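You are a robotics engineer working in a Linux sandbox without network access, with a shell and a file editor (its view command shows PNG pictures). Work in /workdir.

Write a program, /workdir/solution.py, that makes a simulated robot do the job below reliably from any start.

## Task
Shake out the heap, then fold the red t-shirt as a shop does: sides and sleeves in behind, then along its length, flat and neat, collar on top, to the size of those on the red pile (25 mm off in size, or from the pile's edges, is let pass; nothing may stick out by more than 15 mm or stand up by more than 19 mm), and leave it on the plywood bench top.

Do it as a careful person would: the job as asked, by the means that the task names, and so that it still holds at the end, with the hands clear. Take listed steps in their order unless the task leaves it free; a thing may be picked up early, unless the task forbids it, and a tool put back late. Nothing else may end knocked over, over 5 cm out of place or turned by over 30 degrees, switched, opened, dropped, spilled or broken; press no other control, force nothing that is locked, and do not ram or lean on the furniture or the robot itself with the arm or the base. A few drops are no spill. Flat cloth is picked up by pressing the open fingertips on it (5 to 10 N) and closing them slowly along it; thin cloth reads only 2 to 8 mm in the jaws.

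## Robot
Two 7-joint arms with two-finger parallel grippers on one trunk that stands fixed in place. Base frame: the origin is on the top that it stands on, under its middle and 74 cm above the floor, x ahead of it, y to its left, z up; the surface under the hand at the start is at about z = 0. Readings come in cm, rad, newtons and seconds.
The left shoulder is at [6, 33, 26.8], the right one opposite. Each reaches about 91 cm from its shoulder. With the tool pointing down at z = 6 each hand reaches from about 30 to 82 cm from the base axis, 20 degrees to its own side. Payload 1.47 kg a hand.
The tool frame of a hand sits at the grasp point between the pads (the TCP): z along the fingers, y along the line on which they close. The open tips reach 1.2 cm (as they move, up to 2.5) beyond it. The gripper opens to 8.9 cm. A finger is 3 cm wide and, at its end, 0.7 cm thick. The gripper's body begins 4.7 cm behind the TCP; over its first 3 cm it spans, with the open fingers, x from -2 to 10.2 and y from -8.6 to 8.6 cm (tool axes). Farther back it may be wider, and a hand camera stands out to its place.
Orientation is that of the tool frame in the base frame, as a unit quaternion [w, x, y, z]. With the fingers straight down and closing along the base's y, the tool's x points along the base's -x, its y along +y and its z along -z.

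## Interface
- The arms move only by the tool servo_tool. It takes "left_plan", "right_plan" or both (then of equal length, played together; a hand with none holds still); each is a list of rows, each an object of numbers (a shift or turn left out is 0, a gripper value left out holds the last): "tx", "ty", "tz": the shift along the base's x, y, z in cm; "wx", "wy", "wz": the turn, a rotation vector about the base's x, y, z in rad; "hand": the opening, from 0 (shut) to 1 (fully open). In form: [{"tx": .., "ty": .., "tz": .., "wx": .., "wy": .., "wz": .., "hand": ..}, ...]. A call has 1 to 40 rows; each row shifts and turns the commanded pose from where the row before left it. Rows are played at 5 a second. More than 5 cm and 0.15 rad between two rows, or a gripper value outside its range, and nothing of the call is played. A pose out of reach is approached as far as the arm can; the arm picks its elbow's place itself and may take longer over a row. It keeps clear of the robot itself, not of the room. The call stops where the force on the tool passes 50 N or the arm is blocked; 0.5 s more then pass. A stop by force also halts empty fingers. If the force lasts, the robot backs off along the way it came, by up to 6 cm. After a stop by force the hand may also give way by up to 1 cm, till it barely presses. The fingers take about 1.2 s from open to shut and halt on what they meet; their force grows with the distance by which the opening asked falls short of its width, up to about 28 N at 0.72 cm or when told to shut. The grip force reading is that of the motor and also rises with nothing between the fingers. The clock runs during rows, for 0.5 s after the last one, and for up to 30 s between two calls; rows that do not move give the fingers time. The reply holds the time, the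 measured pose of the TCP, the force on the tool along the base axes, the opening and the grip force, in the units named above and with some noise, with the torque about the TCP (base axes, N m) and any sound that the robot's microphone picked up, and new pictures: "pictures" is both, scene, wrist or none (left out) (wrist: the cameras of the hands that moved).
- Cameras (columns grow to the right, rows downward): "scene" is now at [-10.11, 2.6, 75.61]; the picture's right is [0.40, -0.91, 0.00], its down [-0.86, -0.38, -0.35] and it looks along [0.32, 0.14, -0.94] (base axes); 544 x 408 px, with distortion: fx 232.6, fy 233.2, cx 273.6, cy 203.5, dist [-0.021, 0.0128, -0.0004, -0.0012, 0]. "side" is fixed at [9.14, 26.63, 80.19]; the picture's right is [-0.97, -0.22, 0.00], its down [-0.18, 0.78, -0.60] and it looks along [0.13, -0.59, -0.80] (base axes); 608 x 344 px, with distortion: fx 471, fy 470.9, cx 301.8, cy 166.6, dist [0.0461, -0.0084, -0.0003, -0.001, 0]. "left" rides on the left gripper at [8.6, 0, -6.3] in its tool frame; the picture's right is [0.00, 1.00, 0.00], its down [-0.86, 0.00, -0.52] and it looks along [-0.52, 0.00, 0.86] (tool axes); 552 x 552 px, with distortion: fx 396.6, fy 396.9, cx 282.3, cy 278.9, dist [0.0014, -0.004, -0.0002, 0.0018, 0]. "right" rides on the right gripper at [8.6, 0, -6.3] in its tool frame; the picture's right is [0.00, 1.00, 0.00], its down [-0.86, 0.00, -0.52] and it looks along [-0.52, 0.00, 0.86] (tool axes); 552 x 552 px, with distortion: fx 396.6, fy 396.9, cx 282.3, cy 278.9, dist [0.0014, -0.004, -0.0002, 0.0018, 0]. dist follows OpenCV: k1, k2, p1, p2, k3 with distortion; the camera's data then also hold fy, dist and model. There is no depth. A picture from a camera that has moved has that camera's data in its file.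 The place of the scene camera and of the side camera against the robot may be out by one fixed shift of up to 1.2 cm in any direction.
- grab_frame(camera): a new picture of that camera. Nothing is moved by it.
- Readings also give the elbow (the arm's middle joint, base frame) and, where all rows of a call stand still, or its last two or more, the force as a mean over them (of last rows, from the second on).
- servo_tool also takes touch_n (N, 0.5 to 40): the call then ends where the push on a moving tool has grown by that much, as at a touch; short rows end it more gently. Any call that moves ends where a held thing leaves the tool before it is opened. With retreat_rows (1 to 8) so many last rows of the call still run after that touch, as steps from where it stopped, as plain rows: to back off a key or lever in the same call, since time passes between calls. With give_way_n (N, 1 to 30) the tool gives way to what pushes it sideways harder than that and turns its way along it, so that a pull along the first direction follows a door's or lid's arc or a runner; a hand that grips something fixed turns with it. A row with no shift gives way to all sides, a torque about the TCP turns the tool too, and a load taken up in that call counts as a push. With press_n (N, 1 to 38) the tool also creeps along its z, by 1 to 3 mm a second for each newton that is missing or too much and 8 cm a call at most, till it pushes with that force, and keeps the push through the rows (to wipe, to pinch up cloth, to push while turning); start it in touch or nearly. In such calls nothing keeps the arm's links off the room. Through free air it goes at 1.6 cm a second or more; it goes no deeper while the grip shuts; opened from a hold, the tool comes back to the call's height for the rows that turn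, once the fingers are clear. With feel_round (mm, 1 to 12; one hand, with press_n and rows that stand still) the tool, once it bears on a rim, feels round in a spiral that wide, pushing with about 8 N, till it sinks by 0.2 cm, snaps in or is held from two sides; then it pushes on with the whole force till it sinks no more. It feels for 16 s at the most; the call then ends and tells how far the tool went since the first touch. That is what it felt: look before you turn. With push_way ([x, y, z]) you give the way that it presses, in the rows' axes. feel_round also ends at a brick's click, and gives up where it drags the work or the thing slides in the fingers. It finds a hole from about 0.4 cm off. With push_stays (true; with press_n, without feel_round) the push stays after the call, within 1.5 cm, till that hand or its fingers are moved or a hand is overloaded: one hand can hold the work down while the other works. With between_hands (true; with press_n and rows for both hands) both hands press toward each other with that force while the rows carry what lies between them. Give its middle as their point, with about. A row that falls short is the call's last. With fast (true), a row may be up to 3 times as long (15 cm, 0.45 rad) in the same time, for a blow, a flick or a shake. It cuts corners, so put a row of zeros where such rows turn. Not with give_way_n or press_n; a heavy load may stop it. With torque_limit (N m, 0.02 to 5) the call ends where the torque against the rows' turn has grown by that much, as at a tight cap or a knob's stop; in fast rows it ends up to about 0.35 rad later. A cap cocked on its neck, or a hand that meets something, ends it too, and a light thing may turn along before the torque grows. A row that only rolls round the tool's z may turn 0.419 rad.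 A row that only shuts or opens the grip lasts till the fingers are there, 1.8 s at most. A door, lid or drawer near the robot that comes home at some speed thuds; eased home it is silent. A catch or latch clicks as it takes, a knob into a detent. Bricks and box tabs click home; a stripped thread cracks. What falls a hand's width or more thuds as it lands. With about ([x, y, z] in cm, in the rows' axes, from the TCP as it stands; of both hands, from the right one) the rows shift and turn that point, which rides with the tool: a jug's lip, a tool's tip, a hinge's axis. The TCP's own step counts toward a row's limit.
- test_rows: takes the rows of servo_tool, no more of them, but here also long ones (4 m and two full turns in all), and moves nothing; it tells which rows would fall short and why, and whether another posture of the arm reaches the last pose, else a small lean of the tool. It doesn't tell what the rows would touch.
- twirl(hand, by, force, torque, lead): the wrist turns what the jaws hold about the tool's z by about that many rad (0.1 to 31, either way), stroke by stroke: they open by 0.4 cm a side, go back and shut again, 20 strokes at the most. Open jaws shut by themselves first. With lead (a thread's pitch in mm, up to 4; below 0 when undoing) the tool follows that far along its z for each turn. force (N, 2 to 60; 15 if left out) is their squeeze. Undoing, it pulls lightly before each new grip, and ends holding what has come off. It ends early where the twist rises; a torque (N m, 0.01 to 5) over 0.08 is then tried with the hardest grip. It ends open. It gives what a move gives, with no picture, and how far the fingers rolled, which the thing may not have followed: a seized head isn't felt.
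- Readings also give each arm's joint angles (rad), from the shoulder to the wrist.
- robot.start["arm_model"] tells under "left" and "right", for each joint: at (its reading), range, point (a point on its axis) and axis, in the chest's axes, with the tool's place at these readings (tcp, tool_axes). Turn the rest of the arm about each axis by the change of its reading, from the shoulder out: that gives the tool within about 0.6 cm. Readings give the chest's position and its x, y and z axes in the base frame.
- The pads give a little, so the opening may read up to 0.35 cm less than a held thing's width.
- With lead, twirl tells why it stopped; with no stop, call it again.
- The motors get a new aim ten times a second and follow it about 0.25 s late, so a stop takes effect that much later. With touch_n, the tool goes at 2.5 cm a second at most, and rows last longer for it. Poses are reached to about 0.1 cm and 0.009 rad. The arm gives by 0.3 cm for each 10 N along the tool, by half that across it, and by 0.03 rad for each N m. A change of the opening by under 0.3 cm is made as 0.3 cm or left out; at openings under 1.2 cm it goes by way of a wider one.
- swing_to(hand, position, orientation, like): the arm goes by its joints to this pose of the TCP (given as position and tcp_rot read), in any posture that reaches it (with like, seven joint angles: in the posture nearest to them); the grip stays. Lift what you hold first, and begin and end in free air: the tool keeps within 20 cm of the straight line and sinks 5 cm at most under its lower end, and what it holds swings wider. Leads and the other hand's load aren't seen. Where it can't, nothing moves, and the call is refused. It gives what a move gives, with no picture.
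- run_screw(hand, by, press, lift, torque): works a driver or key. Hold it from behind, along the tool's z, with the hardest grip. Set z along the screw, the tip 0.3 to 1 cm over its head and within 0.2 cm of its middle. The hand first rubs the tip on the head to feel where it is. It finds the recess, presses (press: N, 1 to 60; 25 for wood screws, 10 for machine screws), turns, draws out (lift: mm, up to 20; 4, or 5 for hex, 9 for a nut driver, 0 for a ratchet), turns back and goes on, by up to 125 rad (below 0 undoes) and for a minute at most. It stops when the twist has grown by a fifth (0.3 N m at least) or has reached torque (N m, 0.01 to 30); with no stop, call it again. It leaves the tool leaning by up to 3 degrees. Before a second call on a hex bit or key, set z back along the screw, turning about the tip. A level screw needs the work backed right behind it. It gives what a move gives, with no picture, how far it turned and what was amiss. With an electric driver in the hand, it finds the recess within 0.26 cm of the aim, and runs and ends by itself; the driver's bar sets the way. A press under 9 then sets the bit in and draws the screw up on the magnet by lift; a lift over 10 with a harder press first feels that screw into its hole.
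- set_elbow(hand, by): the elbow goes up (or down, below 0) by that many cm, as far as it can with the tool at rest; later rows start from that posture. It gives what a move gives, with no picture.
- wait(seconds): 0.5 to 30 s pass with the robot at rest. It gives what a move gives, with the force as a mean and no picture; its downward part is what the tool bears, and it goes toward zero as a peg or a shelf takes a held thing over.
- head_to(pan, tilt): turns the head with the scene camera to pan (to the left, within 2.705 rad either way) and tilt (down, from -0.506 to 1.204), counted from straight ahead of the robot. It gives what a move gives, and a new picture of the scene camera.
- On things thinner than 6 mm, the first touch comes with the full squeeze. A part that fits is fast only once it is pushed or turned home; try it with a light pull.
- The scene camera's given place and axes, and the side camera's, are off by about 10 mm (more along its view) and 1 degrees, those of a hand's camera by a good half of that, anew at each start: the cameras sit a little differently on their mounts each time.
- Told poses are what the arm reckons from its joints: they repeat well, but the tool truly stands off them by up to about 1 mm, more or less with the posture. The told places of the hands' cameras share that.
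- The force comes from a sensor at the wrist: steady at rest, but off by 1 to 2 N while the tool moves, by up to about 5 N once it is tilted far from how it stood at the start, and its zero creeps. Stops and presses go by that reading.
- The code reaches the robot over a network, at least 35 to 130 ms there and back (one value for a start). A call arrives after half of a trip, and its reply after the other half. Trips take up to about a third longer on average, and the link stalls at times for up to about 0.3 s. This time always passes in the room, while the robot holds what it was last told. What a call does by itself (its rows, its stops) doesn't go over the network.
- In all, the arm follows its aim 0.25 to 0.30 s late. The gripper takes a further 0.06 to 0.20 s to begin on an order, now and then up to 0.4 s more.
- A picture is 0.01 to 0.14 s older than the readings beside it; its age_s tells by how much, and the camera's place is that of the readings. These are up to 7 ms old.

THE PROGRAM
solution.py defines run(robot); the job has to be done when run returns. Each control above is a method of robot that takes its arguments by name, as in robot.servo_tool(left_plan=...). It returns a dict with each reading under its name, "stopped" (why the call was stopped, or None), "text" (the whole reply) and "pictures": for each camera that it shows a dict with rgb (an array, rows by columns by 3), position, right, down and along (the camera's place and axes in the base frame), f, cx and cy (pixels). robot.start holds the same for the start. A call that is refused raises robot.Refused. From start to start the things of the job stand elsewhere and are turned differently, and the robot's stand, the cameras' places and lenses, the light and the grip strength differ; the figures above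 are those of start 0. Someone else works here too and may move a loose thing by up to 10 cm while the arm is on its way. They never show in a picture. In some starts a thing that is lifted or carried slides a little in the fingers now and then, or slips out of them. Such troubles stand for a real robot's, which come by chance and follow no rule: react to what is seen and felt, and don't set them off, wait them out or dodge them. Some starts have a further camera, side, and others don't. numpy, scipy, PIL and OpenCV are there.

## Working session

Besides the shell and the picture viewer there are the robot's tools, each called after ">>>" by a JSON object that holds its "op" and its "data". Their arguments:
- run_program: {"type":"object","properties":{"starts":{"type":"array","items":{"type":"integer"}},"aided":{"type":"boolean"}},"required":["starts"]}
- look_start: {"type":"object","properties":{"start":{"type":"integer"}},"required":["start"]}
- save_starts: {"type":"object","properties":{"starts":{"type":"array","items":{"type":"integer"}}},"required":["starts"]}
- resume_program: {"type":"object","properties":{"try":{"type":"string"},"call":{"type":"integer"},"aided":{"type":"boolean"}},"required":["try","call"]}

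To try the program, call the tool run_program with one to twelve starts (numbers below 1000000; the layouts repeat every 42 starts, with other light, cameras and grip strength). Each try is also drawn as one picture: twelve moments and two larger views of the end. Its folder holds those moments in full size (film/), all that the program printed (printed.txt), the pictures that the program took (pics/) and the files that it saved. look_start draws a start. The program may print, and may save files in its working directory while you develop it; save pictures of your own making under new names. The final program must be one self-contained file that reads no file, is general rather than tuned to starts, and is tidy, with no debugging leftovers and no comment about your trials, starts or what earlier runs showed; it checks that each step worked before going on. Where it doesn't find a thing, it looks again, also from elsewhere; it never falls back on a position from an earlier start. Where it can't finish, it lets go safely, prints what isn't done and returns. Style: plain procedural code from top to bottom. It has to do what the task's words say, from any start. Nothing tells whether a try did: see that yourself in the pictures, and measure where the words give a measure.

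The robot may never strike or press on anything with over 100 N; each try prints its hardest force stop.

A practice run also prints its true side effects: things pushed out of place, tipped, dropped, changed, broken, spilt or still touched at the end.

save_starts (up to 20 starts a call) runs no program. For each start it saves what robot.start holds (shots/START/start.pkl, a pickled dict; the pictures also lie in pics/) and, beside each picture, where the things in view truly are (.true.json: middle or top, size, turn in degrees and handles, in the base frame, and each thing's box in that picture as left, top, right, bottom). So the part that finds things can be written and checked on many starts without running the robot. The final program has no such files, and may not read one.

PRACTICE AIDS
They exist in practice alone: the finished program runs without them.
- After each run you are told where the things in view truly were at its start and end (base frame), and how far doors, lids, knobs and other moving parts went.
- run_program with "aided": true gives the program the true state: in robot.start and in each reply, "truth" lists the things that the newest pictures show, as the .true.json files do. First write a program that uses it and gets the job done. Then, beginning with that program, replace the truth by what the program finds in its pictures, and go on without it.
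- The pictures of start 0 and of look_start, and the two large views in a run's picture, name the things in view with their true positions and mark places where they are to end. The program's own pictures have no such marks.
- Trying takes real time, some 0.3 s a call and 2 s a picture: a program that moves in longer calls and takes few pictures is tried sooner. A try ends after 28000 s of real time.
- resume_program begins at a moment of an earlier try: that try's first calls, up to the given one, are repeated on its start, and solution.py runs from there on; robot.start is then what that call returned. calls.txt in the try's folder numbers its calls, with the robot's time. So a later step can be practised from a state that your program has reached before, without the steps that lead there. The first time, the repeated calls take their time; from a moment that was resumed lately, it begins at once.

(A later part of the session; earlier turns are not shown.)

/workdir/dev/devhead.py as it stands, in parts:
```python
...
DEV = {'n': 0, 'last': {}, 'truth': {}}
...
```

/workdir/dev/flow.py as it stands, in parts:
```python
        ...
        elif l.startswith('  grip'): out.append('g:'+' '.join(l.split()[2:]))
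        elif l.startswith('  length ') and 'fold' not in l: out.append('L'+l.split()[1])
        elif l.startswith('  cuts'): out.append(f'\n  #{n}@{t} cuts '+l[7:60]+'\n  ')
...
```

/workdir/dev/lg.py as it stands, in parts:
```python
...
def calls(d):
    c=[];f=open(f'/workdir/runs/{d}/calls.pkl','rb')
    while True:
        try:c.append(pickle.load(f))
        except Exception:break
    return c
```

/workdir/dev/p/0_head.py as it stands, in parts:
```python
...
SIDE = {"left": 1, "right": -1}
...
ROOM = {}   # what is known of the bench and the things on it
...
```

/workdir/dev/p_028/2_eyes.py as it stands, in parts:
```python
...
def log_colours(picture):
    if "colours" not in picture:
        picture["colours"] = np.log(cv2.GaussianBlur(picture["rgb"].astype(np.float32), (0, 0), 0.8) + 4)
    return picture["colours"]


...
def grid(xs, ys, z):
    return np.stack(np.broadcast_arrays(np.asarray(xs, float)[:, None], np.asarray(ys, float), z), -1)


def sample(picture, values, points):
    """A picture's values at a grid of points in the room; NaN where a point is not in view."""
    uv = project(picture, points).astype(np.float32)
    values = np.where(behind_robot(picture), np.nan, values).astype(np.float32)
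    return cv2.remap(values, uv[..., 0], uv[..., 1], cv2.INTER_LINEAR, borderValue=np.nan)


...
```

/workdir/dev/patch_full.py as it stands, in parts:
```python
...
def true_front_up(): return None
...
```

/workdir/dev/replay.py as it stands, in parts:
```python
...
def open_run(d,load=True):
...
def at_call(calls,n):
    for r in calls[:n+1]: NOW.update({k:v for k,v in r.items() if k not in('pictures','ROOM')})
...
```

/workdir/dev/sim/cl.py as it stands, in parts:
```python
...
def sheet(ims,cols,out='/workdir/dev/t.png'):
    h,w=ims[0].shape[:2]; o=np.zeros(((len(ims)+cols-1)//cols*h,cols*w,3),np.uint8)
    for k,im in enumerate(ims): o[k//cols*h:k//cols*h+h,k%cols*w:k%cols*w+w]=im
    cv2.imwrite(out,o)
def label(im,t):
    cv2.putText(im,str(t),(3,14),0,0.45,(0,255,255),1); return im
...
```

>>> {"op": "run_program", "data": {"starts": [49,51,54,62,72,59,43,75,58,103,79,107], "aided": true}}

```text
start 49: the program ran to its end; ended at 342 s after 104 calls; force stops 0; side effects: none; picture: runs/029_start49/film.png
truly, at the start (base frame, cm): plywood bench top top [34.0, -27.0, 0.0], turned -90.0 degrees; red t-shirt middle [19.4, -11.6, 4.6], its own corners (two of the hem, then the upper outer ends) [[29.2, -15.9, 0.2], [26.0, -14.0, 0.2], [29.0, -7.7, 3.0], [28.9, -9.0, 0.4]], the middle of its top edge [13.6, -9.5, 7.9], 12% lying open; washing basket middle [41.5, 15.5, 4.3], turned -170.0 degrees; folded red t-shirt middle [21.3, -67.2, 3.7], turned -74.0 degrees; folded red t-shirt middle [22.5, -66.2, 1.7], turned -76.0 degrees; shirt board middle [21.9, -66.6, 0.4], turned -75.0 degrees
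truly, at the end (base frame, cm): plywood bench top top [34.0, -27.0, 0.0], turned -90.0 degrees; red t-shirt middle [48.2, 4.5, 0.6], its own corners (two of the hem, then the upper outer ends) [[65.7, -29.9, 2.2], [28.0, -23.2, 1.0], [24.3, 19.0, 0.1], [49.0, 19.9, 0.5]], the middle of its top edge [52.5, 31.4, 0.4], 70% lying open; washing basket middle [42.8, 16.6, 4.9], turned -170.0 degrees
Not done: the t-shirt is not folded as asked; the sides did not fold in neatly

start 51: the program ran to its end; ended at 311 s after 95 calls; force stops 0; side effects: none; picture: runs/029_start51/film.png
truly, at the start (base frame, cm): plywood bench top top [34.0, -27.0, 0.0], turned -90.0 degrees; red t-shirt middle [18.7, -10.4, 4.6], its own corners (two of the hem, then the upper outer ends) [[8.8, -6.1, 0.2], [12.0, -8.0, 0.2], [9.0, -14.3, 3.0], [9.1, -13.0, 0.4]], the middle of its top edge [24.5, -12.5, 7.9], 13% lying open; folded red t-shirt middle [18.8, -64.1, 3.7], turned -93.0 degrees; folded red t-shirt middle [20.5, -64.2, 1.7], turned -96.0 degrees; shirt board middle [19.5, -63.7, 0.4], turned -94.0 degrees; washing basket middle [47.8, 26.0, 4.3], turned 179.0 degrees
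truly, at the end (base frame, cm): plywood bench top top [34.0, -27.0, 0.0], turned -90.0 degrees; red t-shirt middle [49.3, 1.0, 0.5], its own corners (two of the hem, then the upper outer ends) [[58.0, -33.9, 0.7], [32.9, -34.4, 0.2], [27.8, 15.6, 0.1], [47.2, 19.4, 0.6]], the middle of its top edge [52.6, 30.8, 0.2], 72% lying open; washing basket middle [48.5, 27.1, 4.7], turned 179.0 degrees
Not done: the t-shirt is not folded as asked; the sides did not fold in neatly

start 54: the program ran to its end; ended at 308 s after 90 calls; force stops 0; side effects: none; picture: runs/029_start54/film.png
truly, at the start (base frame, cm): plywood bench top top [34.0, -22.0, 0.0], turned -90.0 degrees; red t-shirt middle [18.4, -4.5, 4.1], its own corners (two of the hem, then the upper outer ends) [[8.9, -5.8, 0.9], [19.2, -2.3, 0.1], [9.8, -15.2, 0.8], [10.9, 1.9, 0.1]], the middle of its top edge [29.0, -7.9, 0.4], 12% lying open; washing basket middle [29.6, 30.3, 4.3], turned -179.0 degrees
truly, at the end (base frame, cm): plywood bench top top [34.0, -22.0, 0.0], turned -90.0 degrees; red t-shirt middle [57.7, 2.4, 1.1], its own corners (two of the hem, then the upper outer ends) [[63.2, -35.2, 3.3], [36.0, -18.0, 0.2], [48.2, 29.6, 0.6], [42.7, 0.2, 1.2]], the middle of its top edge [64.2, 28.4, 1.0], 47% lying open; washing basket middle [30.1, 31.4, 4.3], turned -179.0 degrees
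Not done: the t-shirt is not folded as asked; the shoulders were not found

start 62: the program ran to its end; ended at 333 s after 99 calls; force stops 0; side effects: none; picture: runs/029_start62/film.png
truly, at the start (base frame, cm): plywood bench top top [34.0, -22.0, 0.0], turned -90.0 degrees; red t-shirt middle [18.4, -4.5, 4.1], its own corners (two of the hem, then the upper outer ends) [[8.9, -5.8, 0.9], [19.2, -2.3, 0.1], [9.8, -15.2, 0.8], [10.9, 1.9, 0.1]], the middle of its top edge [29.0, -7.9, 0.4], 12% lying open; washing basket middle [34.7, 27.1, 4.3], turned -161.0 degrees
truly, at the end (base frame, cm): plywood bench top top [34.0, -22.0, 0.0], turned -90.0 degrees; red t-shirt middle [52.7, 2.3, 0.7], its own corners (two of the hem, then the upper outer ends) [[64.7, -30.1, 1.2], [40.6, -33.8, 0.2], [28.1, 15.0, 0.1], [51.5, 22.7, 0.5]], the middle of its top edge [54.5, 32.1, 0.5], 64% lying open; washing basket middle [33.0, 27.2, 4.6], turned -160.0 degrees
Folding the sides again: it is creased
Not done: the t-shirt is not folded as asked; the sides did not fold in neatly

start 72: the program ran to its end; ended at 330 s after 103 calls; force stops 0; side effects: none; picture: runs/029_start72/film.png
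truly, at the start (base frame, cm): plywood bench top top [34.0, -27.0, 0.0], turned -90.0 degrees; red t-shirt middle [18.7, -10.4, 4.6], its own corners (two of the hem, then the upper outer ends) [[8.8, -6.1, 0.2], [12.0, -8.0, 0.2], [9.0, -14.3, 3.0], [9.1, -13.0, 0.4]], the middle of its top edge [24.5, -12.5, 7.9], 13% lying open; folded red t-shirt middle [25.0, -66.9, 3.7], turned -74.0 degrees; folded red t-shirt middle [26.2, -66.0, 1.7], turned -76.0 degrees; shirt board middle [25.5, -66.4, 0.4], turned -75.0 degrees; washing basket middle [47.4, 25.9, 4.3], turned -172.0 degrees
truly, at the end (base frame, cm): plywood bench top top [34.0, -27.0, 0.0], turned -90.0 degrees; red t-shirt middle [47.6, 2.7, 0.6], its own corners (two of the hem, then the upper outer ends) [[31.6, -28.7, 0.2], [54.1, -30.9, 0.8], [47.4, 18.6, 0.7], [25.3, 14.2, 0.1]], the middle of its top edge [54.6, 29.5, 0.2], 69% lying open; washing basket middle [47.7, 27.5, 4.9], turned -172.0 degrees
Not done: the t-shirt is not folded as asked; the sides did not fold in neatly

start 59: the program ran to its end; ended at 320 s after 97 calls; force stops 0; side effects: none; picture: runs/029_start59/film.png
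truly, at the start (base frame, cm): plywood bench top top [29.0, -27.0, 0.0], turned -90.0 degrees; red t-shirt middle [14.4, -11.6, 4.6], its own corners (two of the hem, then the upper outer ends) [[24.2, -15.9, 0.2], [21.0, -14.0, 0.2], [24.0, -7.7, 3.0], [23.9, -9.0, 0.4]], the middle of its top edge [8.6, -9.5, 7.9], 12% lying open; washing basket middle [36.0, 19.2, 4.3], turned 177.0 degrees; folded red t-shirt middle [12.8, -60.3, 3.7], turned -105.0 degrees; folded red t-shirt middle [14.2, -59.6, 1.7], turned -108.0 degrees; shirt board middle [13.5, -60.1, 0.4], turned -107.0 degrees
truly, at the end (base frame, cm): plywood bench top top [29.0, -27.0, 0.0], turned -90.0 degrees; red t-shirt middle [48.3, 0.2, 0.5], its own corners (two of the hem, then the upper outer ends) [[54.8, -34.6, 0.7], [33.0, -35.3, 0.2], [28.3, 14.1, 0.1], [44.9, 18.6, 0.5]], the middle of its top edge [51.5, 30.3, 0.2], 69% lying open; washing basket middle [36.5, 20.4, 4.8], turned 176.0 degrees
Not done: the t-shirt is not folded as asked; the sides did not fold in neatly

start 43: the program ran to its end; ended at 360 s after 112 calls; force stops 1, the hardest at 50 N; side effects: none; picture: runs/029_start43/film.png
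truly, at the start (base frame, cm): plywood bench top top [34.0, -27.0, 0.0], turned -90.0 degrees; red t-shirt middle [18.7, -10.4, 4.6], its own corners (two of the hem, then the upper outer ends) [[8.8, -6.1, 0.2], [12.0, -8.0, 0.2], [9.0, -14.3, 3.0], [9.1, -13.0, 0.4]], the middle of its top edge [24.5, -12.5, 7.9], 13% lying open; folded red t-shirt middle [21.9, -69.8, 3.7], turned -84.0 degrees; folded red t-shirt middle [23.3, -68.7, 1.7], turned -87.0 degrees; washing basket middle [34.3, 27.9, 4.3], turned -176.0 degrees; shirt board middle [22.5, -69.4, 0.4], turned -85.0 degrees
truly, at the end (base frame, cm): plywood bench top top [34.0, -27.0, 0.0], turned -90.0 degrees; red t-shirt middle [49.4, -2.0, 0.8], its own corners (two of the hem, then the upper outer ends) [[62.0, -27.0, 2.3], [33.6, -32.5, 0.2], [20.6, 13.5, 0.1], [57.5, 13.7, 0.5]], the middle of its top edge [53.6, 25.3, 0.2], 68% lying open; washing basket middle [32.1, -58.6, 8.9], turned -165.0 degrees; folded red t-shirt middle [21.8, -69.7, 3.7], turned -84.0 degrees; folded red t-shirt middle [23.3, -68.5, 1.7], turned -86.0 degrees; shirt board middle [22.5, -69.4, 0.4], turned -85.0 degrees
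Starting again: the fingers did not catch the shirt
Not done: the t-shirt is not folded as asked; the sides did not fold in neatly
Trying again: a move stopped in row 8 (right hand): the held thing left the tool
Trying again: the basket's rim was missed
Trying again: the basket's rim was missed
Trying again: a move stopped in row 3 (right hand): the force on the tool passed its limit at 50 N (the readings are from after the stop)
Trying again: the basket's rim was missed
Not done: the bench is not left as it was; the basket could not be moved

start 75: the program ran to its end; ended at 394 s after 119 calls; force stops 0; side effects: trick leaflet was pushed out of place; picture: runs/029_start75/film.png
truly, at the start (base frame, cm): plywood bench top top [34.0, -27.0, 0.0], turned -90.0 degrees; red t-shirt middle [19.4, -11.6, 4.6], its own corners (two of the hem, then the upper outer ends) [[29.2, -15.9, 0.2], [26.0, -14.0, 0.2], [29.0, -7.7, 3.0], [28.9, -9.0, 0.4]], the middle of its top edge [13.5, -9.5, 7.9], 12% lying open; washing basket middle [44.9, 16.4, 4.3], turned -153.0 degrees; folded red t-shirt middle [17.4, -67.6, 3.7], turned -98.0 degrees; folded red t-shirt middle [19.0, -67.7, 1.7], turned -101.0 degrees; shirt board middle [18.1, -67.3, 0.4], turned -99.0 degrees
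truly, at the end (base frame, cm): plywood bench top top [34.0, -27.0, 0.0], turned -90.0 degrees; red t-shirt middle [54.1, 3.2, 0.9], its own corners (two of the hem, then the upper outer ends) [[62.6, -28.0, 0.8], [33.8, -30.2, 0.2], [27.8, 22.6, 0.1], [60.1, 26.1, 2.5]], the middle of its top edge [65.6, 26.3, 0.2], 63% lying open; washing basket middle [43.7, 17.7, 4.8], turned -153.0 degrees
Starting again: the shirt does not lie spread out
Not done: the t-shirt is not folded as asked; the sides did not fold in neatly

start 58: the program ran to its end; ended at 321 s after 95 calls; force stops 0; side effects: none; picture: runs/029_start58/film.png
truly, at the start (base frame, cm): plywood bench top top [21.0, -8.0, 0.0], turned 90.0 degrees; red t-shirt middle [36.6, -25.5, 4.1], its own corners (two of the hem, then the upper outer ends) [[46.1, -24.2, 0.9], [35.8, -27.7, 0.1], [45.2, -14.8, 0.8], [44.1, -31.9, 0.1]], the middle of its top edge [26.0, -22.1, 0.4], 12% lying open; washing basket middle [27.7, -56.4, 4.3], turned 6.0 degrees
truly, at the end (base frame, cm): plywood bench top top [21.0, -8.0, 0.0], turned 90.0 degrees; red t-shirt middle [42.3, -27.7, 0.7], its own corners (two of the hem, then the upper outer ends) [[24.8, 0.8, 0.6], [58.0, 6.1, 1.7], [46.5, -41.8, 1.0], [28.8, -43.3, 0.1]], the middle of its top edge [45.0, -56.8, 0.2], 72% lying open; folded red t-shirt middle [37.4, 34.2, 3.7], turned 94.0 degrees; folded red t-shirt middle [35.9, 33.3, 1.7], turned 91.0 degrees; shirt board middle [36.8, 33.8, 0.4], turned 93.0 degrees; washing basket middle [29.4, -55.3, 4.8], turned 6.0 degrees
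Not done: the t-shirt is not folded as asked; the sides did not fold in neatly

start 103: the program ran to its end; ended at 324 s after 95 calls; force stops 0; side effects: none; picture: runs/029_start103/film.png
truly, at the start (base frame, cm): plywood bench top top [21.0, 22.0, 0.0], turned 90.0 degrees; red t-shirt middle [35.4, 7.5, 4.1], its own corners (two of the hem, then the upper outer ends) [[25.9, 6.2, 0.9], [36.2, 9.7, 0.1], [26.8, -3.2, 0.8], [27.9, 13.9, 0.1]], the middle of its top edge [46.0, 4.0, 0.4], 12% lying open; folded red t-shirt middle [31.8, 62.8, 3.7], turned 75.0 degrees; folded red t-shirt middle [30.4, 62.2, 1.7], turned 72.0 degrees; shirt board middle [31.1, 62.6, 0.4], turned 73.0 degrees
truly, at the end (base frame, cm): plywood bench top top [21.0, 22.0, 0.0], turned 90.0 degrees; red t-shirt middle [57.9, -3.0, 1.8], its own corners (two of the hem, then the upper outer ends) [[54.5, 23.4, 0.8], [62.3, 28.7, -1.3], [57.9, -17.6, 0.1], [49.9, -22.5, 0.1]], the middle of its top edge [56.8, -26.0, 3.5], 25% lying open; washing basket middle [30.0, -29.3, 4.3], turned 23.0 degrees
Starting again: the shirt does not lie spread out
Not done: the t-shirt is not folded as asked; the shoulders were not found

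start 79: the program ran to its end; ended at 338 s after 101 calls; force stops 1, the hardest at 50 N; side effects: none; picture: runs/029_start79/film.png
truly, at the start (base frame, cm): plywood bench top top [21.0, 2.0, 0.0], turned 90.0 degrees; red t-shirt middle [36.6, -15.5, 4.1], its own corners (two of the hem, then the upper outer ends) [[46.1, -14.2, 0.9], [35.8, -17.7, 0.1], [45.2, -4.8, 0.8], [44.1, -21.9, 0.1]], the middle of its top edge [26.0, -12.1, 0.4], 12% lying open; washing basket middle [28.8, -50.5, 4.3], turned -12.0 degrees
truly, at the end (base frame, cm): plywood bench top top [21.0, 2.0, 0.0], turned 90.0 degrees; red t-shirt middle [47.5, -23.1, 1.2], its own corners (two of the hem, then the upper outer ends) [[53.6, 3.9, 0.6], [28.1, 12.0, 0.3], [22.3, -38.4, 0.1], [56.4, -36.2, 9.2]], the middle of its top edge [52.3, -32.7, 0.2], 57% lying open; folded red t-shirt middle [37.3, 44.8, 3.7], turned 75.0 degrees; folded red t-shirt middle [35.8, 44.2, 1.7], turned 72.0 degrees; shirt board middle [36.6, 44.6, 0.4], turned 74.0 degrees; washing basket middle [29.5, -49.9, 4.5], turned -12.0 degrees
Starting again: the shirt does not lie spread out
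Trying again: a move stopped in row 5 (left hand): the force on the tool passed its limit at 50 N (the readings are from after the stop)
Not done: the t-shirt is not folded as asked; the sides did not fold in neatly

start 107: the program ran to its end; ended at 292 s after 86 calls; force stops 0; side effects: none; picture: runs/029_start107/film.png
truly, at the start (base frame, cm): plywood bench top top [21.0, -18.0, 0.0], turned 90.0 degrees; red t-shirt middle [35.4, -32.5, 4.1], its own corners (two of the hem, then the upper outer ends) [[25.9, -33.8, 0.9], [36.2, -30.3, 0.1], [26.8, -43.2, 0.8], [27.9, -26.1, 0.1]], the middle of its top edge [46.0, -35.9, 0.4], 12% lying open; washing basket middle [27.4, -63.3, 4.3], turned -25.0 degrees; folded red t-shirt middle [36.7, 21.9, 3.7], turned 106.0 degrees; folded red t-shirt middle [35.6, 21.0, 1.7], turned 103.0 degrees; shirt board middle [36.2, 21.4, 0.4], turned 105.0 degrees
truly, at the end (base frame, cm): plywood bench top top [21.0, -18.0, 0.0], turned 90.0 degrees; red t-shirt middle [50.7, -40.0, 0.8], its own corners (two of the hem, then the upper outer ends) [[32.5, -11.7, 0.3], [57.9, -1.2, 0.5], [35.9, -48.9, 1.1], [32.7, -61.5, 0.1]], the middle of its top edge [56.5, -71.3, 1.4], 53% lying open; folded red t-shirt middle [36.7, 21.9, 3.7], turned 106.0 degrees; folded red t-shirt middle [35.6, 21.0, 1.7], turned 103.0 degrees; shirt board middle [36.2, 21.4, 0.4], turned 105.0 degrees
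Trying again: the fingers did not catch the shirt
Not done: the t-shirt is not folded as asked; the shirt does not lie spread out
```

```bash
cd /workdir; sed -i "s/elif l.startswith('  length ') and 'fold' not in l: out.append('L'+l.split()\[1\])/elif l.startswith('  length ') and 'fold' not in l: out.append('L'+l.split()[1]+'@'+str(abs(eval(l[l.index('['):])[0])))/" dev/flow.py; python3 dev/flow.py 029 '49 51 54 62 72 59' | cut -c1-330
```

```text
===== 49
  #26@64 pick_up r1.04/26 g:H0 4.1 #29@80 take_lowest l0.48/29 g:S1 14.9 #33@99 take_lowest r0.48/28 g:H0 4.1 L64.7@2.7 L67.1@5.0 
  #41@122 cuts [(0, 0.0, 1.4), (0, 0.0, 0.1), (0, 0.0, 0.0)]
   shoulders [ 0.1 42.6] [61.+38.j 38. +5.j] #44@134 shake_by_hem l0.52/28 r0.41/28 L51.1@3.5 
  #52@158 cuts [(0, 0.0, 0.3), (0, 0.0, 0.0), (0, 0.17, 0.0)]
   #54@170 pick_up r0.36/25 g:H0 1.6 #58@188 take_lowest l0.41/24 g:S1 1.3 L77.2@2.3 L81.2@4.7 
  #67@214 cuts [(136, 0.98, 6.2), (0, 0.53, 0.1), (0, 0.47, 0.4)]
   shoulders [8.6 0.2] [29. +3.j 57.+33.j] #69@224 spread l0.36/28 r0.32/28 L40.0@6.4 #75@248 spread r0.24/26 g:H1 1.8 L59.2@4.6 
  #80@268 spread fits 0.94 off -3.5 area 2534 length 57.2 rib 2.4 True
   #82@283 lift_by_fold l0.64/5 r0.2/18 L70.4@3.6 
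  #88@305 spread fits 0.99 off -5.9 area 2546 length 56.9 rib 1.5 False
  @305 MISHAP the sides did not fold in neatly
   
  end 342 real 4367
===== 51
  #26@64 pick_up r1.12/23 g:H1 14.9 #29@79 take_lowest l0.49/19 g:H0 5.2 #33@98 take_lowest r0.56/19 g:S0 3.0 L64.3@2.2 L67.3@5.2 
  #40@122 cuts [(121, 0.99, 9.2), (85, 0.75, 0.6), (0, 0.0, 0.0)]
   shoulders [10.5  0.2] [62.-30.j 28. -7.j] #42@129 spread l0.4/22 r0.69/20 L45.6@5.8 #50@155 spread r0.4/28 g:H1 2.1 L57.3@5.2 
  #54@170 spread fits 0.92 off -0.5 area 2530 length 56.8 rib 1.3 True
   #56@181 lift_by_fold l0.33/20 r0.36/18 L67.5@4.4 
  #63@202 spread fits 0.99 off -5.2 area 2649 length 61.2 rib 1.1 False
   #65@216 lift_by_fold l0.36/10 r0.33/19 L66.2@4.5 
  #71@236 spread fits 0.95 off -5.6 area 2552 length 59.9 rib 1.5 True
   #74@254 lift_by_fold l0.36/24 r0.43/8 L64.3@4.4 
  #81@275 spread fits 0.99 off -3.9 area 2623 length 61.4 rib 0.7 False
  @275 MISHAP the sides did not fold in neatly
   
  end 311 real 3883
===== 54
  #26@70 pick_up r0.6/14 g:H1 12.0 #29@90 take_lowest l0.36/25 g:H0 1.7 #33@108 take_lowest r0.52/25 g:S0 4.6 L54.0@2.0 L55.9@5.2 
  #41@132 cuts [(69, 0.72, 0.0), (0, 0.51, 0.3), (0, 0.0, 0.0)]
   #43@141 pick_up l0.29/20 g:H1 2.2 #46@158 take_lowest r0.48/24 g:S0 17.6 L71.9@1.8 L75.0@4.7 
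  #55@188 cuts [(0, 0.0, 0.0), (0, 0.0, 0.0), (0, 0.0, 0.0)]
   shoulders [ 0.2 23.5] [62.+40.j 30.+14.j] #58@200 shake_by_hem l0.4/20 r0.36/25 L43.2@6.1 
  #64@220 cuts [(86, 0.68, 4.1), (0, 0.35, 0.5), (0, 0.5, 0.0)]
   #66@231 pick_up l0.36/25 g:S1 20.3 #69@251 take_lowest r0.52/25 g:H0 1.4 L74.6@2.9 L77.9@5.3 
  #77@276 cuts [(0, 0.0, 0.3), (0, 0.0, 0.3), (0, 0.01, 0.4)]
  @276 MISHAP the shoulders were not found
   
  end 308 real 3752
===== 62
  #26@67 pick_up r0.56/28 g:H1 12.4 #29@87 take_lowest l0.53/28 g:H0 6.3 #32@107 take_lowest r0.59/17 g:S0 3.5 L66.1@2.2 L69.7@4.5 
  #40@134 cuts [(108, 0.91, 2.5), (92, 0.85, 1.5), (0, 0.0, 0.3)]
   shoulders [16.1  0.2] [61.-32.j 31. -4.j] #42@144 spread l0.37/28 r0.78/28 L46.1@3.2 #48@164 spread r4.53/0 #49@168 spread r0.4/28 g:H1 2.2 L54.4@10.1 
  #53@185 spread fits 0.88 off -2.1 area 2155 length 55.3 rib 0.7 True
   #55@196 lift_by_fold l0.31/23 r0.4/17 L63.5@4.3 
  #60@212 spread fits 0.98 off -6.0 area 2533 length 58.8 rib 1.0 False
   #62@223 lift_by_fold l0.37/22 r0.4/21 L63.9@4.4 
  #67@242 spread fits 0.99 off -6.2 area 2229 length 58.8 rib 4.0 True
   #70@252 fold_sides l0.37/21 r0.37/25 L62.4@4.9 
  #75@268 measured length: 66.3, width: 29.3, beyond: 1.3, collar: 0.92, rib: 3.0, creases: 16.79} taper -1.7 neck (31.5-0.3j) 
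  @268 MISHAP it is creased
   #77@278 lift_by_fold l0.56/28 r0.56/28 L63.3@4.3 
  #85@299 spread fits 0.93 off -3.1 area 2197 length 58.7 rib 0.7 False
  @299 MISHAP the sides did not fold in neatly
   
  end 333 real 4301
===== 72
  #27@64 pick_up r1.0/26 g:H1 14.9 #30@81 take_lowest l0.48/28 g:H0 6.2 #34@98 take_lowest r0.48/27 g:S0 2.3 L61.6@2.5 L64.5@4.8 
  #41@121 cuts [(81, 0.69, 0.0), (0, 0.42, 1.2), (0, 0.0, 1.9)]
   #43@129 pick_up l0.36/26 g:S1 2.5 #46@148 take_lowest r0.52/28 g:H0 2.6 L73.1@2.6 L76.6@6.5 
  #53@171 cuts [(136, 0.98, 5.4), (83, 0.8, 0.0), (81, 0.64, 0.1)]
   shoulders [12.2  0.2] [27. +4.j 52.+36.j] #56@182 spread l0.36/28 r0.36/28 L40.4@5.1 #62@203 spread r0.28/23 g:H1 0.9 L55.4@9.4 
  #67@221 spread fits 0.99 off -2.2 area 2240 length 52.6 rib 1.9 True
   #70@234 lift_by_fold l0.32/28 r0.32/22 L68.0@4.2 
  #79@262 spread fits 0.98 off -5.7 area 2390 length 57.5 rib 1.0 False
   #81@272 lift_by_fold l0.32/25 r0.32/21 L68.7@4.6 
  #87@292 spread fits 0.99 off -6.5 area 2464 length 52.6 rib 1.2 True
  @292 MISHAP the sides did not fold in neatly
   
  end 330 real 4122
===== 59
  #25@62 pick_up r0.96/18 g:H0 5.0 #28@80 take_lowest l0.4/28 g:S1 2.4 #32@98 take_lowest r0.43/28 g:H0 1.9 L73.7@1.6 L76.3@4.8 
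  #41@125 cuts [(132, 0.92, 8.8), (82, 0.76, 0.2), (0, 0.0, 0.3)]
   shoulders [15.4  0.4] [30. +4.j 55.+36.j] #43@137 spread l0.4/21 r0.43/9 L39.5@3.4 #50@163 spread r0.26/28 g:H1 2.4 L57.0@6.0 
  #55@181 spread fits 0.89 off -2.7 area 2380 length 55.1 rib 1.5 True
   #57@195 lift_by_fold l0.36/11 r0.33/22 L66.6@3.0 
  #65@219 spread fits 0.98 off -5.3 area 2687 length 60.1 rib 0.9 False
   #67@230 lift_by_fold l0.33/28 r0.36/28 L65.7@3.8 
  #74@252 spread fits 0.96 off -6.0 area 2487 length 60.0 rib 1.7 True
   #76@263 lift_by_fold l0.33/28 r0.36/28 L64.6@4.3 
  #83@285 spread fits 0.98 off -4.4 area 2507 length 60.9 rib 0.6 False
  @285 MISHAP the sides did not fold in neatly
   
  end 320 real 4095
```

```bash
cd /workdir; python3 dev/flow.py 029 '43 75 58 103 79 107' | cut -c1-330
```

```text
===== 43
  #25@63 pick_up l0.0/8 
  @63 MISHAP the fingers did not catch the shirt
   #28@83 pick_up r0.61/13 g:S1 15.6 #31@104 take_lowest l0.36/28 g:H0 2.5 #34@120 take_lowest r0.72/23 g:S1 12.0 L69.6@2.3 L73.5@4.2 
  #43@145 cuts [(0, 0.0, 0.0), (0, 0.48, 0.3), (0, 0.01, 0.1)]
   shoulders [ 0.1 33.8] [65.+37.j 35.+11.j] #45@156 shake_by_hem l0.72/25 r0.32/24 L43.4@4.2 
  #51@177 cuts [(0, 0.05, 0.0), (0, 0.0, 0.0), (0, 0.52, 0.0)]
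   #53@184 pick_up r0.4/28 g:S1 2.1 #57@205 take_lowest l0.36/28 g:H0 1.1 L74.8@2.7 L77.9@5.3 
  #66@234 cuts [(143, 0.97, 7.6), (90, 0.81, 0.3), (0, 0.0, 0.6)]
   shoulders [17.8  0.3] [57.-36.j 29. -7.j] #68@244 spread l0.36/28 r0.32/28 L37.8@6.0 #74@270 spread r0.61/21 g:H0 1.3 L56.2@8.5 
  #79@287 spread fits 0.95 off -4.5 area 2446 length 54.8 rib 2.4 False
  @287 MISHAP the sides did not fold in neatly
  #87@304 !!! carry_basket<move_basket<tidy_up stopped in row 8 (right hand): the held thing left the tool; the commanded  
  @304 MISHAP a move stopped in row 8 (right hand): the held thing left the tool
  @317 MISHAP the basket's rim was missed
  @328 MISHAP the basket's rim was missed
  #105@343 !!! carry_basket<move_basket<tidy_up stopped in row 3 (right hand): the force on the tool passed its limit at 50 
  @343 MISHAP a move stopped in row 3 (right hand): the force on the tool passed its limit at 50 
  @354 MISHAP the basket's rim was missed
   
  end 360 real 4182
===== 75
  #26@63 pick_up r1.32/22 g:H0 4.4 #29@80 take_lowest l0.32/18 g:S1 1.2 #33@99 take_lowest r0.36/22 g:H0 1.8 L77.6@2.1 L81.4@3.9 
  #40@121 cuts [(145, 0.98, 6.6), (88, 0.79, 0.1), (0, 0.01, 0.0)]
   shoulders [15.3  0.3] [27. +7.j 54.+37.j] #42@132 spread l0.4/22 r0.36/15 L39.4@7.1 #50@157 spread r0.4/25 g:H1 0.6 L62.4@4.2 
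  #56@177 spread fits 0.87 off -11.8 area 2024 length 48.7 rib 0.9 True
   #58@188 lift_by_fold l0.36/22 r0.32/22 L64.2@3.1 
  #63@206 spread fits 0.88 off -5.0 area 2613 length 58.4 rib 1.0 False
   #66@222 lift_by_fold l0.32/22 r0.48/6 L69.3@4.9 
  #73@244 spread fits 0.9 off -10.6 area 1945 length 53.5 rib 0.9 True
  @244 MISHAP the shirt does not lie spread out
   #76@253 pick_up r0.65/20 g:H1 4.3 #79@271 take_lowest l0.48/24 g:S0 8.3 #82@287 take_lowest r0.43/25 g:H1 1.4 L72.9@2.2 L77.3@3.2 
  #91@314 cuts [(143, 0.97, 7.6), (88, 0.77, 0.3), (0, 0.01, 0.4)]
   shoulders [23.4  0.1] [29.+10.j 58.+39.j] #93@322 spread l0.84/25 r0.4/26 L35.9@11.8 #100@343 spread r0.53/24 g:H0 2.0 L56.4@7.1 
  #106@361 spread fits 0.89 off -4.1 area 2236 length 54.5 rib 0.8 False
  @361 MISHAP the sides did not fold in neatly
   
  end 394 real 4728
===== 58
  #26@63 pick_up r0.84/15 g:S1 3.6 #29@79 take_lowest l0.46/23 g:H0 2.6 #32@94 take_lowest r0.68/14 g:S1 3.5 L66.3@1.4 L70.8@3.7 
  #38@117 cuts [(0, 0.38, 0.0), (0, 0.02, 0.7), (0, 0.0, 0.0)]
   #40@124 pick_up l0.49/22 g:H0 1.6 #43@140 take_lowest r0.34/23 g:S1 1.0 L77.1@2.0 L82.0@3.3 
  #49@164 cuts [(94, 0.68, 1.2), (0, 0.57, 0.0), (0, 0.13, 0.6)]
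   shoulders [57.1  0.2] [56.-58.j 29.-26.j] #52@174 spread l0.34/22 r0.57/19 L39.5@5.1 #60@202 spread l0.23/19 g:H1 3.5 L56.5@7.0 
  #65@220 spread fits 0.92 off 3.4 area 2025 length 53.4 rib 1.3 False
   #68@236 lift_by_fold l0.19/14 r0.49/20 L65.6@3.0 
  #72@251 spread fits 0.99 off 2.2 area 2177 length 48.7 rib 3.0 True
   #74@266 lift_by_fold l0.3/18 r0.53/5 L61.5@1.8 
  #78@284 spread fits 0.99 off 0.7 area 2536 length 58.6 rib 0.7 False
  @284 MISHAP the sides did not fold in neatly
   
  end 321 real 4127
===== 103
  #25@65 pick_up r0.51/28 g:S1 2.4 #29@81 take_lowest l0.45/28 g:H0 2.2 #32@98 take_lowest r0.36/25 g:S1 1.8 L75.1@2.8 L78.2@6.1 
  #39@120 cuts [(118, 0.88, 2.5), (93, 0.87, 0.0), (0, 0.0, 1.0)]
   shoulders [9.  0.2] [55.-31.j 27. -1.j] #42@129 spread l0.36/25 r0.51/21 L51.1@4.6 #49@153 spread l0.39/24 g:H1 4.0 L56.8@7.9 
  #54@171 spread fits 0.87 off 4.0 area 1803 length 48.8 rib 1.0 False
  @171 MISHAP the shirt does not lie spread out
   #57@187 pick_up r0.39/28 g:S1 17.2 #60@208 take_lowest l0.57/28 g:H0 2.8 #63@223 take_lowest r0.48/28 g:S1 3.5 L61.5@3.1 L64.7@5.7 
  #70@247 cuts [(62, 0.68, 0.0), (0, 0.0, 0.0), (0, 0.0, 3.4)]
   #72@254 pick_up r0.6/22 g:S1 17.7 #75@271 take_lowest l0.45/28 g:H0 7.4 L60.2@2.8 L62.0@4.2 
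  #82@294 cuts [(0, 0.01, 0.0), (0, 0.11, 0.0), (0, 0.0, 0.2)]
  @294 MISHAP the shoulders were not found
   
  end 324 real 4461
===== 79
  #25@64 pick_up r0.65/15 g:S1 2.2 #28@79 take_lowest l0.47/28 g:H0 3.4 #31@96 take_lowest r0.56/28 g:S1 2.6 L77.1@2.0 L81.1@4.6 
  #37@118 cuts [(120, 0.77, 5.9), (80, 0.75, 1.9), (0, 0.0, 4.2)]
   shoulders [51.9  0.2] [58.-46.j 30.-17.j] #40@128 spread l0.4/22 r0.68/24 L40.6@4.8 #47@153 spread l0.37/28 g:H1 12.8 L55.2@9.0 
  #51@169 spread fits 0.85 off 6.1 area 1646 length 53.7 rib 0.9 False
  @169 MISHAP the shirt does not lie spread out
   #54@180 pick_up r0.4/28 g:S0 3.1 #57@196 take_lowest l0.37/10 
  #57@196 !!! pinch<take_trailing<take_lowest<shake_out stopped in row 5 (left hand): the force on the tool passed its limit at 50  #60@209 take_lowest l0.37/28 g:H1 2.2 #64@228 take_lowest r0.47/28 g:S0 1.7 L79.5@2.9 L81.9@3.4 
  #71@251 cuts [(127, 0.86, 8.4), (90, 0.78, 1.5), (0, 0.0, 0.0)]
   shoulders [37.6  0.1] [55.-49.j 27.-18.j] #73@262 spread l0.31/28 r0.68/17 L41.2@4.4 #81@286 spread l0.4/28 g:H0 1.9 L53.4@16.5 
  #85@304 spread fits 0.88 off 3.5 area 1992 length 49.5 rib 0.7 True
  @304 MISHAP the sides did not fold in neatly
   
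  end 338 real 4677
===== 107
  #26@64 pick_up r0.36/23 g:S1 2.3 #29@81 take_lowest l0.6/21 g:H0 3.2 #32@101 take_lowest r0.29/24 g:S1 2.5 L78.2@1.6 L81.8@4.3 
  #39@124 cuts [(115, 0.78, 3.4), (81, 0.77, 0.0), (0, 0.0, 0.4)]
   shoulders [81.9  4.4] [55.-69.j 27.-38.j] #41@136 spread l0.31/22 r0.53/20 L49.8@3.1 #48@165 spread l0.72/0 #53@183 spread l0.36/27 g:H1 2.1 L55.6@8.9 
  #57@199 spread fits 0.85 off 5.9 area 2172 length 52.9 rib 0.8 False
   #59@210 lift_by_fold l0.36/18 r0.41/27 L59.7@3.4 
  #63@225 spread fits 0.89 off 4.2 area 2444 length 54.9 rib 0.8 True
   #65@236 lift_by_fold l0.36/23 r0.19/27 L68.0@0.9 
  #69@252 spread fits 0.85 off 5.3 area 1918 length 53.8 rib 0.8 False
  @252 MISHAP the shirt does not lie spread out
   
  end 292 real 3715
```

```bash
cd /workdir; export OPENBLAS_NUM_THREADS=1; COLS=5 STEP=0.25 python3 dev/tops.py 029 '49:80,88 51:54,63,71,81 62:53,60,67,75,85 72:67,79,87 59:55,65,74,83 43:79'
```

```text
(no output)
```

View /workdir/dev/t.png

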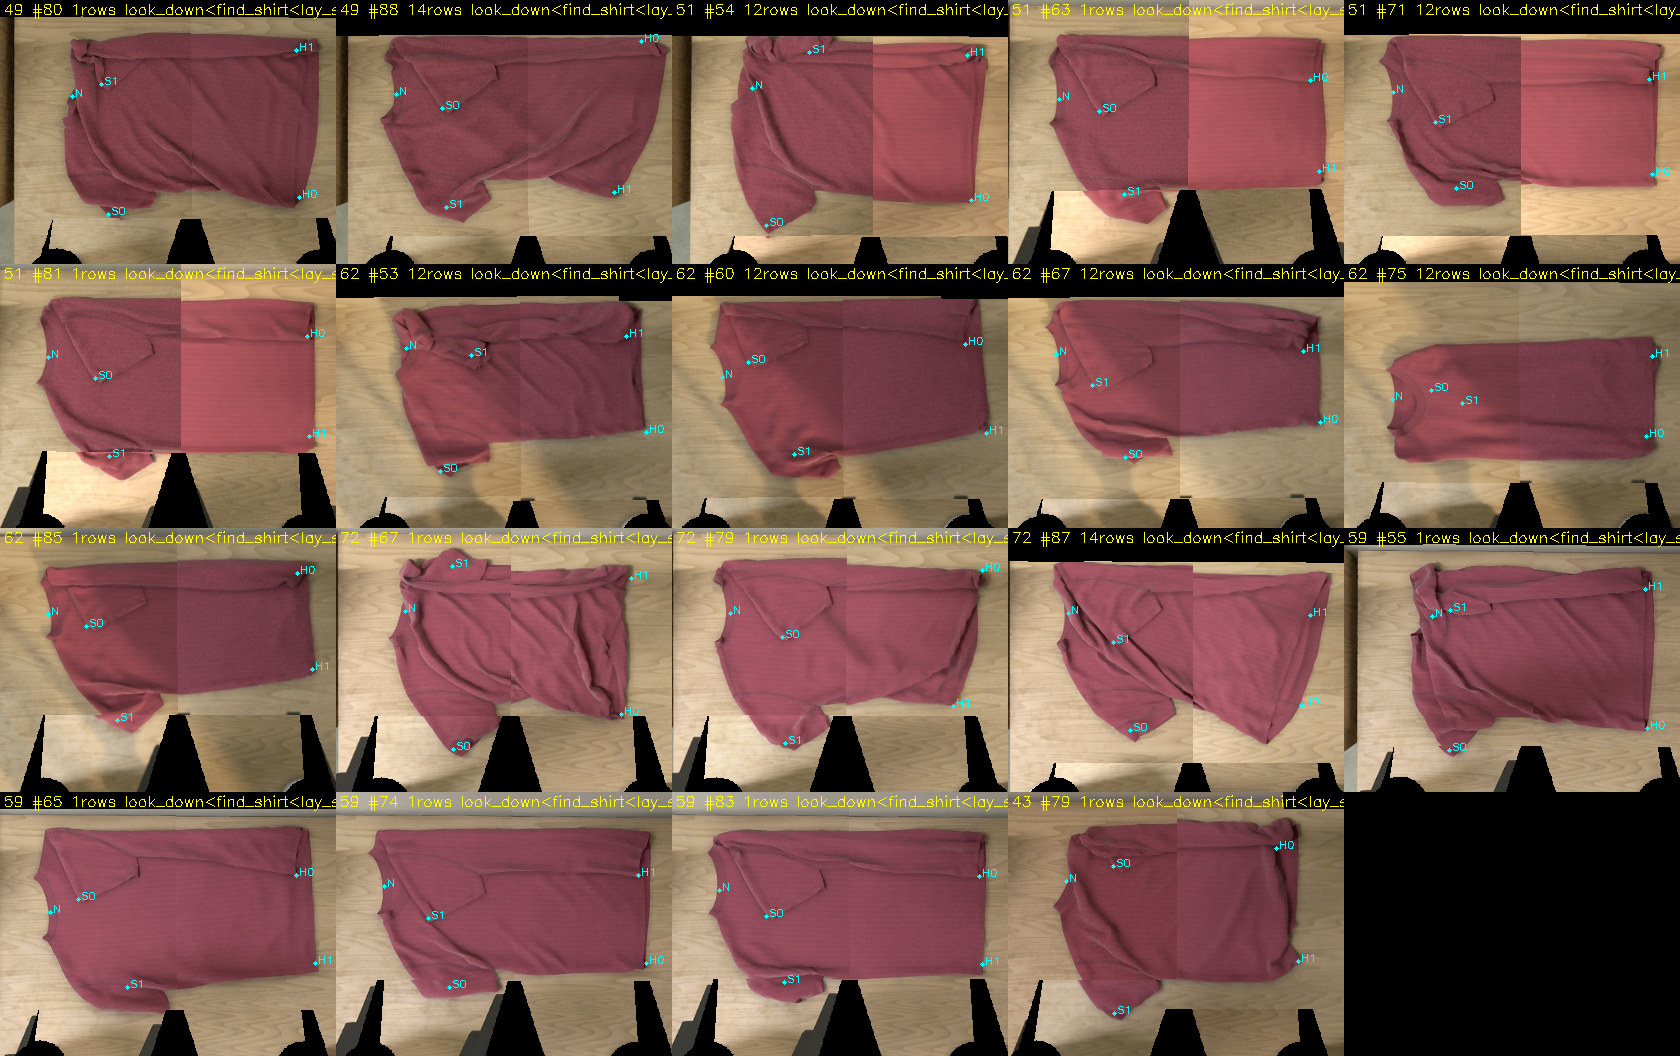

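```bash
cd /workdir; cat > dev/neck3.py <<'EOF'
exec(open('/workdir/dev/tops.py').read().split("if __name__")[0])
ims=[]
for a in sys.argv[2].split():
    s,w=a.split(':'); calls=open_run(f'{sys.argv[1]}_start{s}')
    for n in map(int,w.split(',')):
        r=calls[n]; at_call(calls,n); ROOM.update(r['ROOM']); DEV['truth']['red t-shirt']=r['T']
        N=r['T']['neck']; sd=SIDE[ROOM['collar']]
        p=r['pictures'][ROOM['collar']]
        pts=grid(np.arange(N[0]+14,N[0]-14,-0.08),np.arange(N[1]+5*sd,N[1]-15*sd,-0.08*sd),0.4)
        g=sample(p,log_colours(p)[...,0],pts); m=np.nanmedian(g[:,120:])
        ims.append(label(np.dstack([np.clip(128+900*np.nan_to_num(g-m),0,255).astype(np.uint8)]*3),f'{s}#{n} {true_front_up()}'))
sheet(ims,int(os.environ.get('COLS',6)))
EOF
export OPENBLAS_NUM_THREADS=1; python3 dev/neck3.py 029 '49:80,88 51:54,63,71,81 62:53,60,67,85 72:67,79,87 59:55,65,74,83 58:72'
```

```text
(no output)
```

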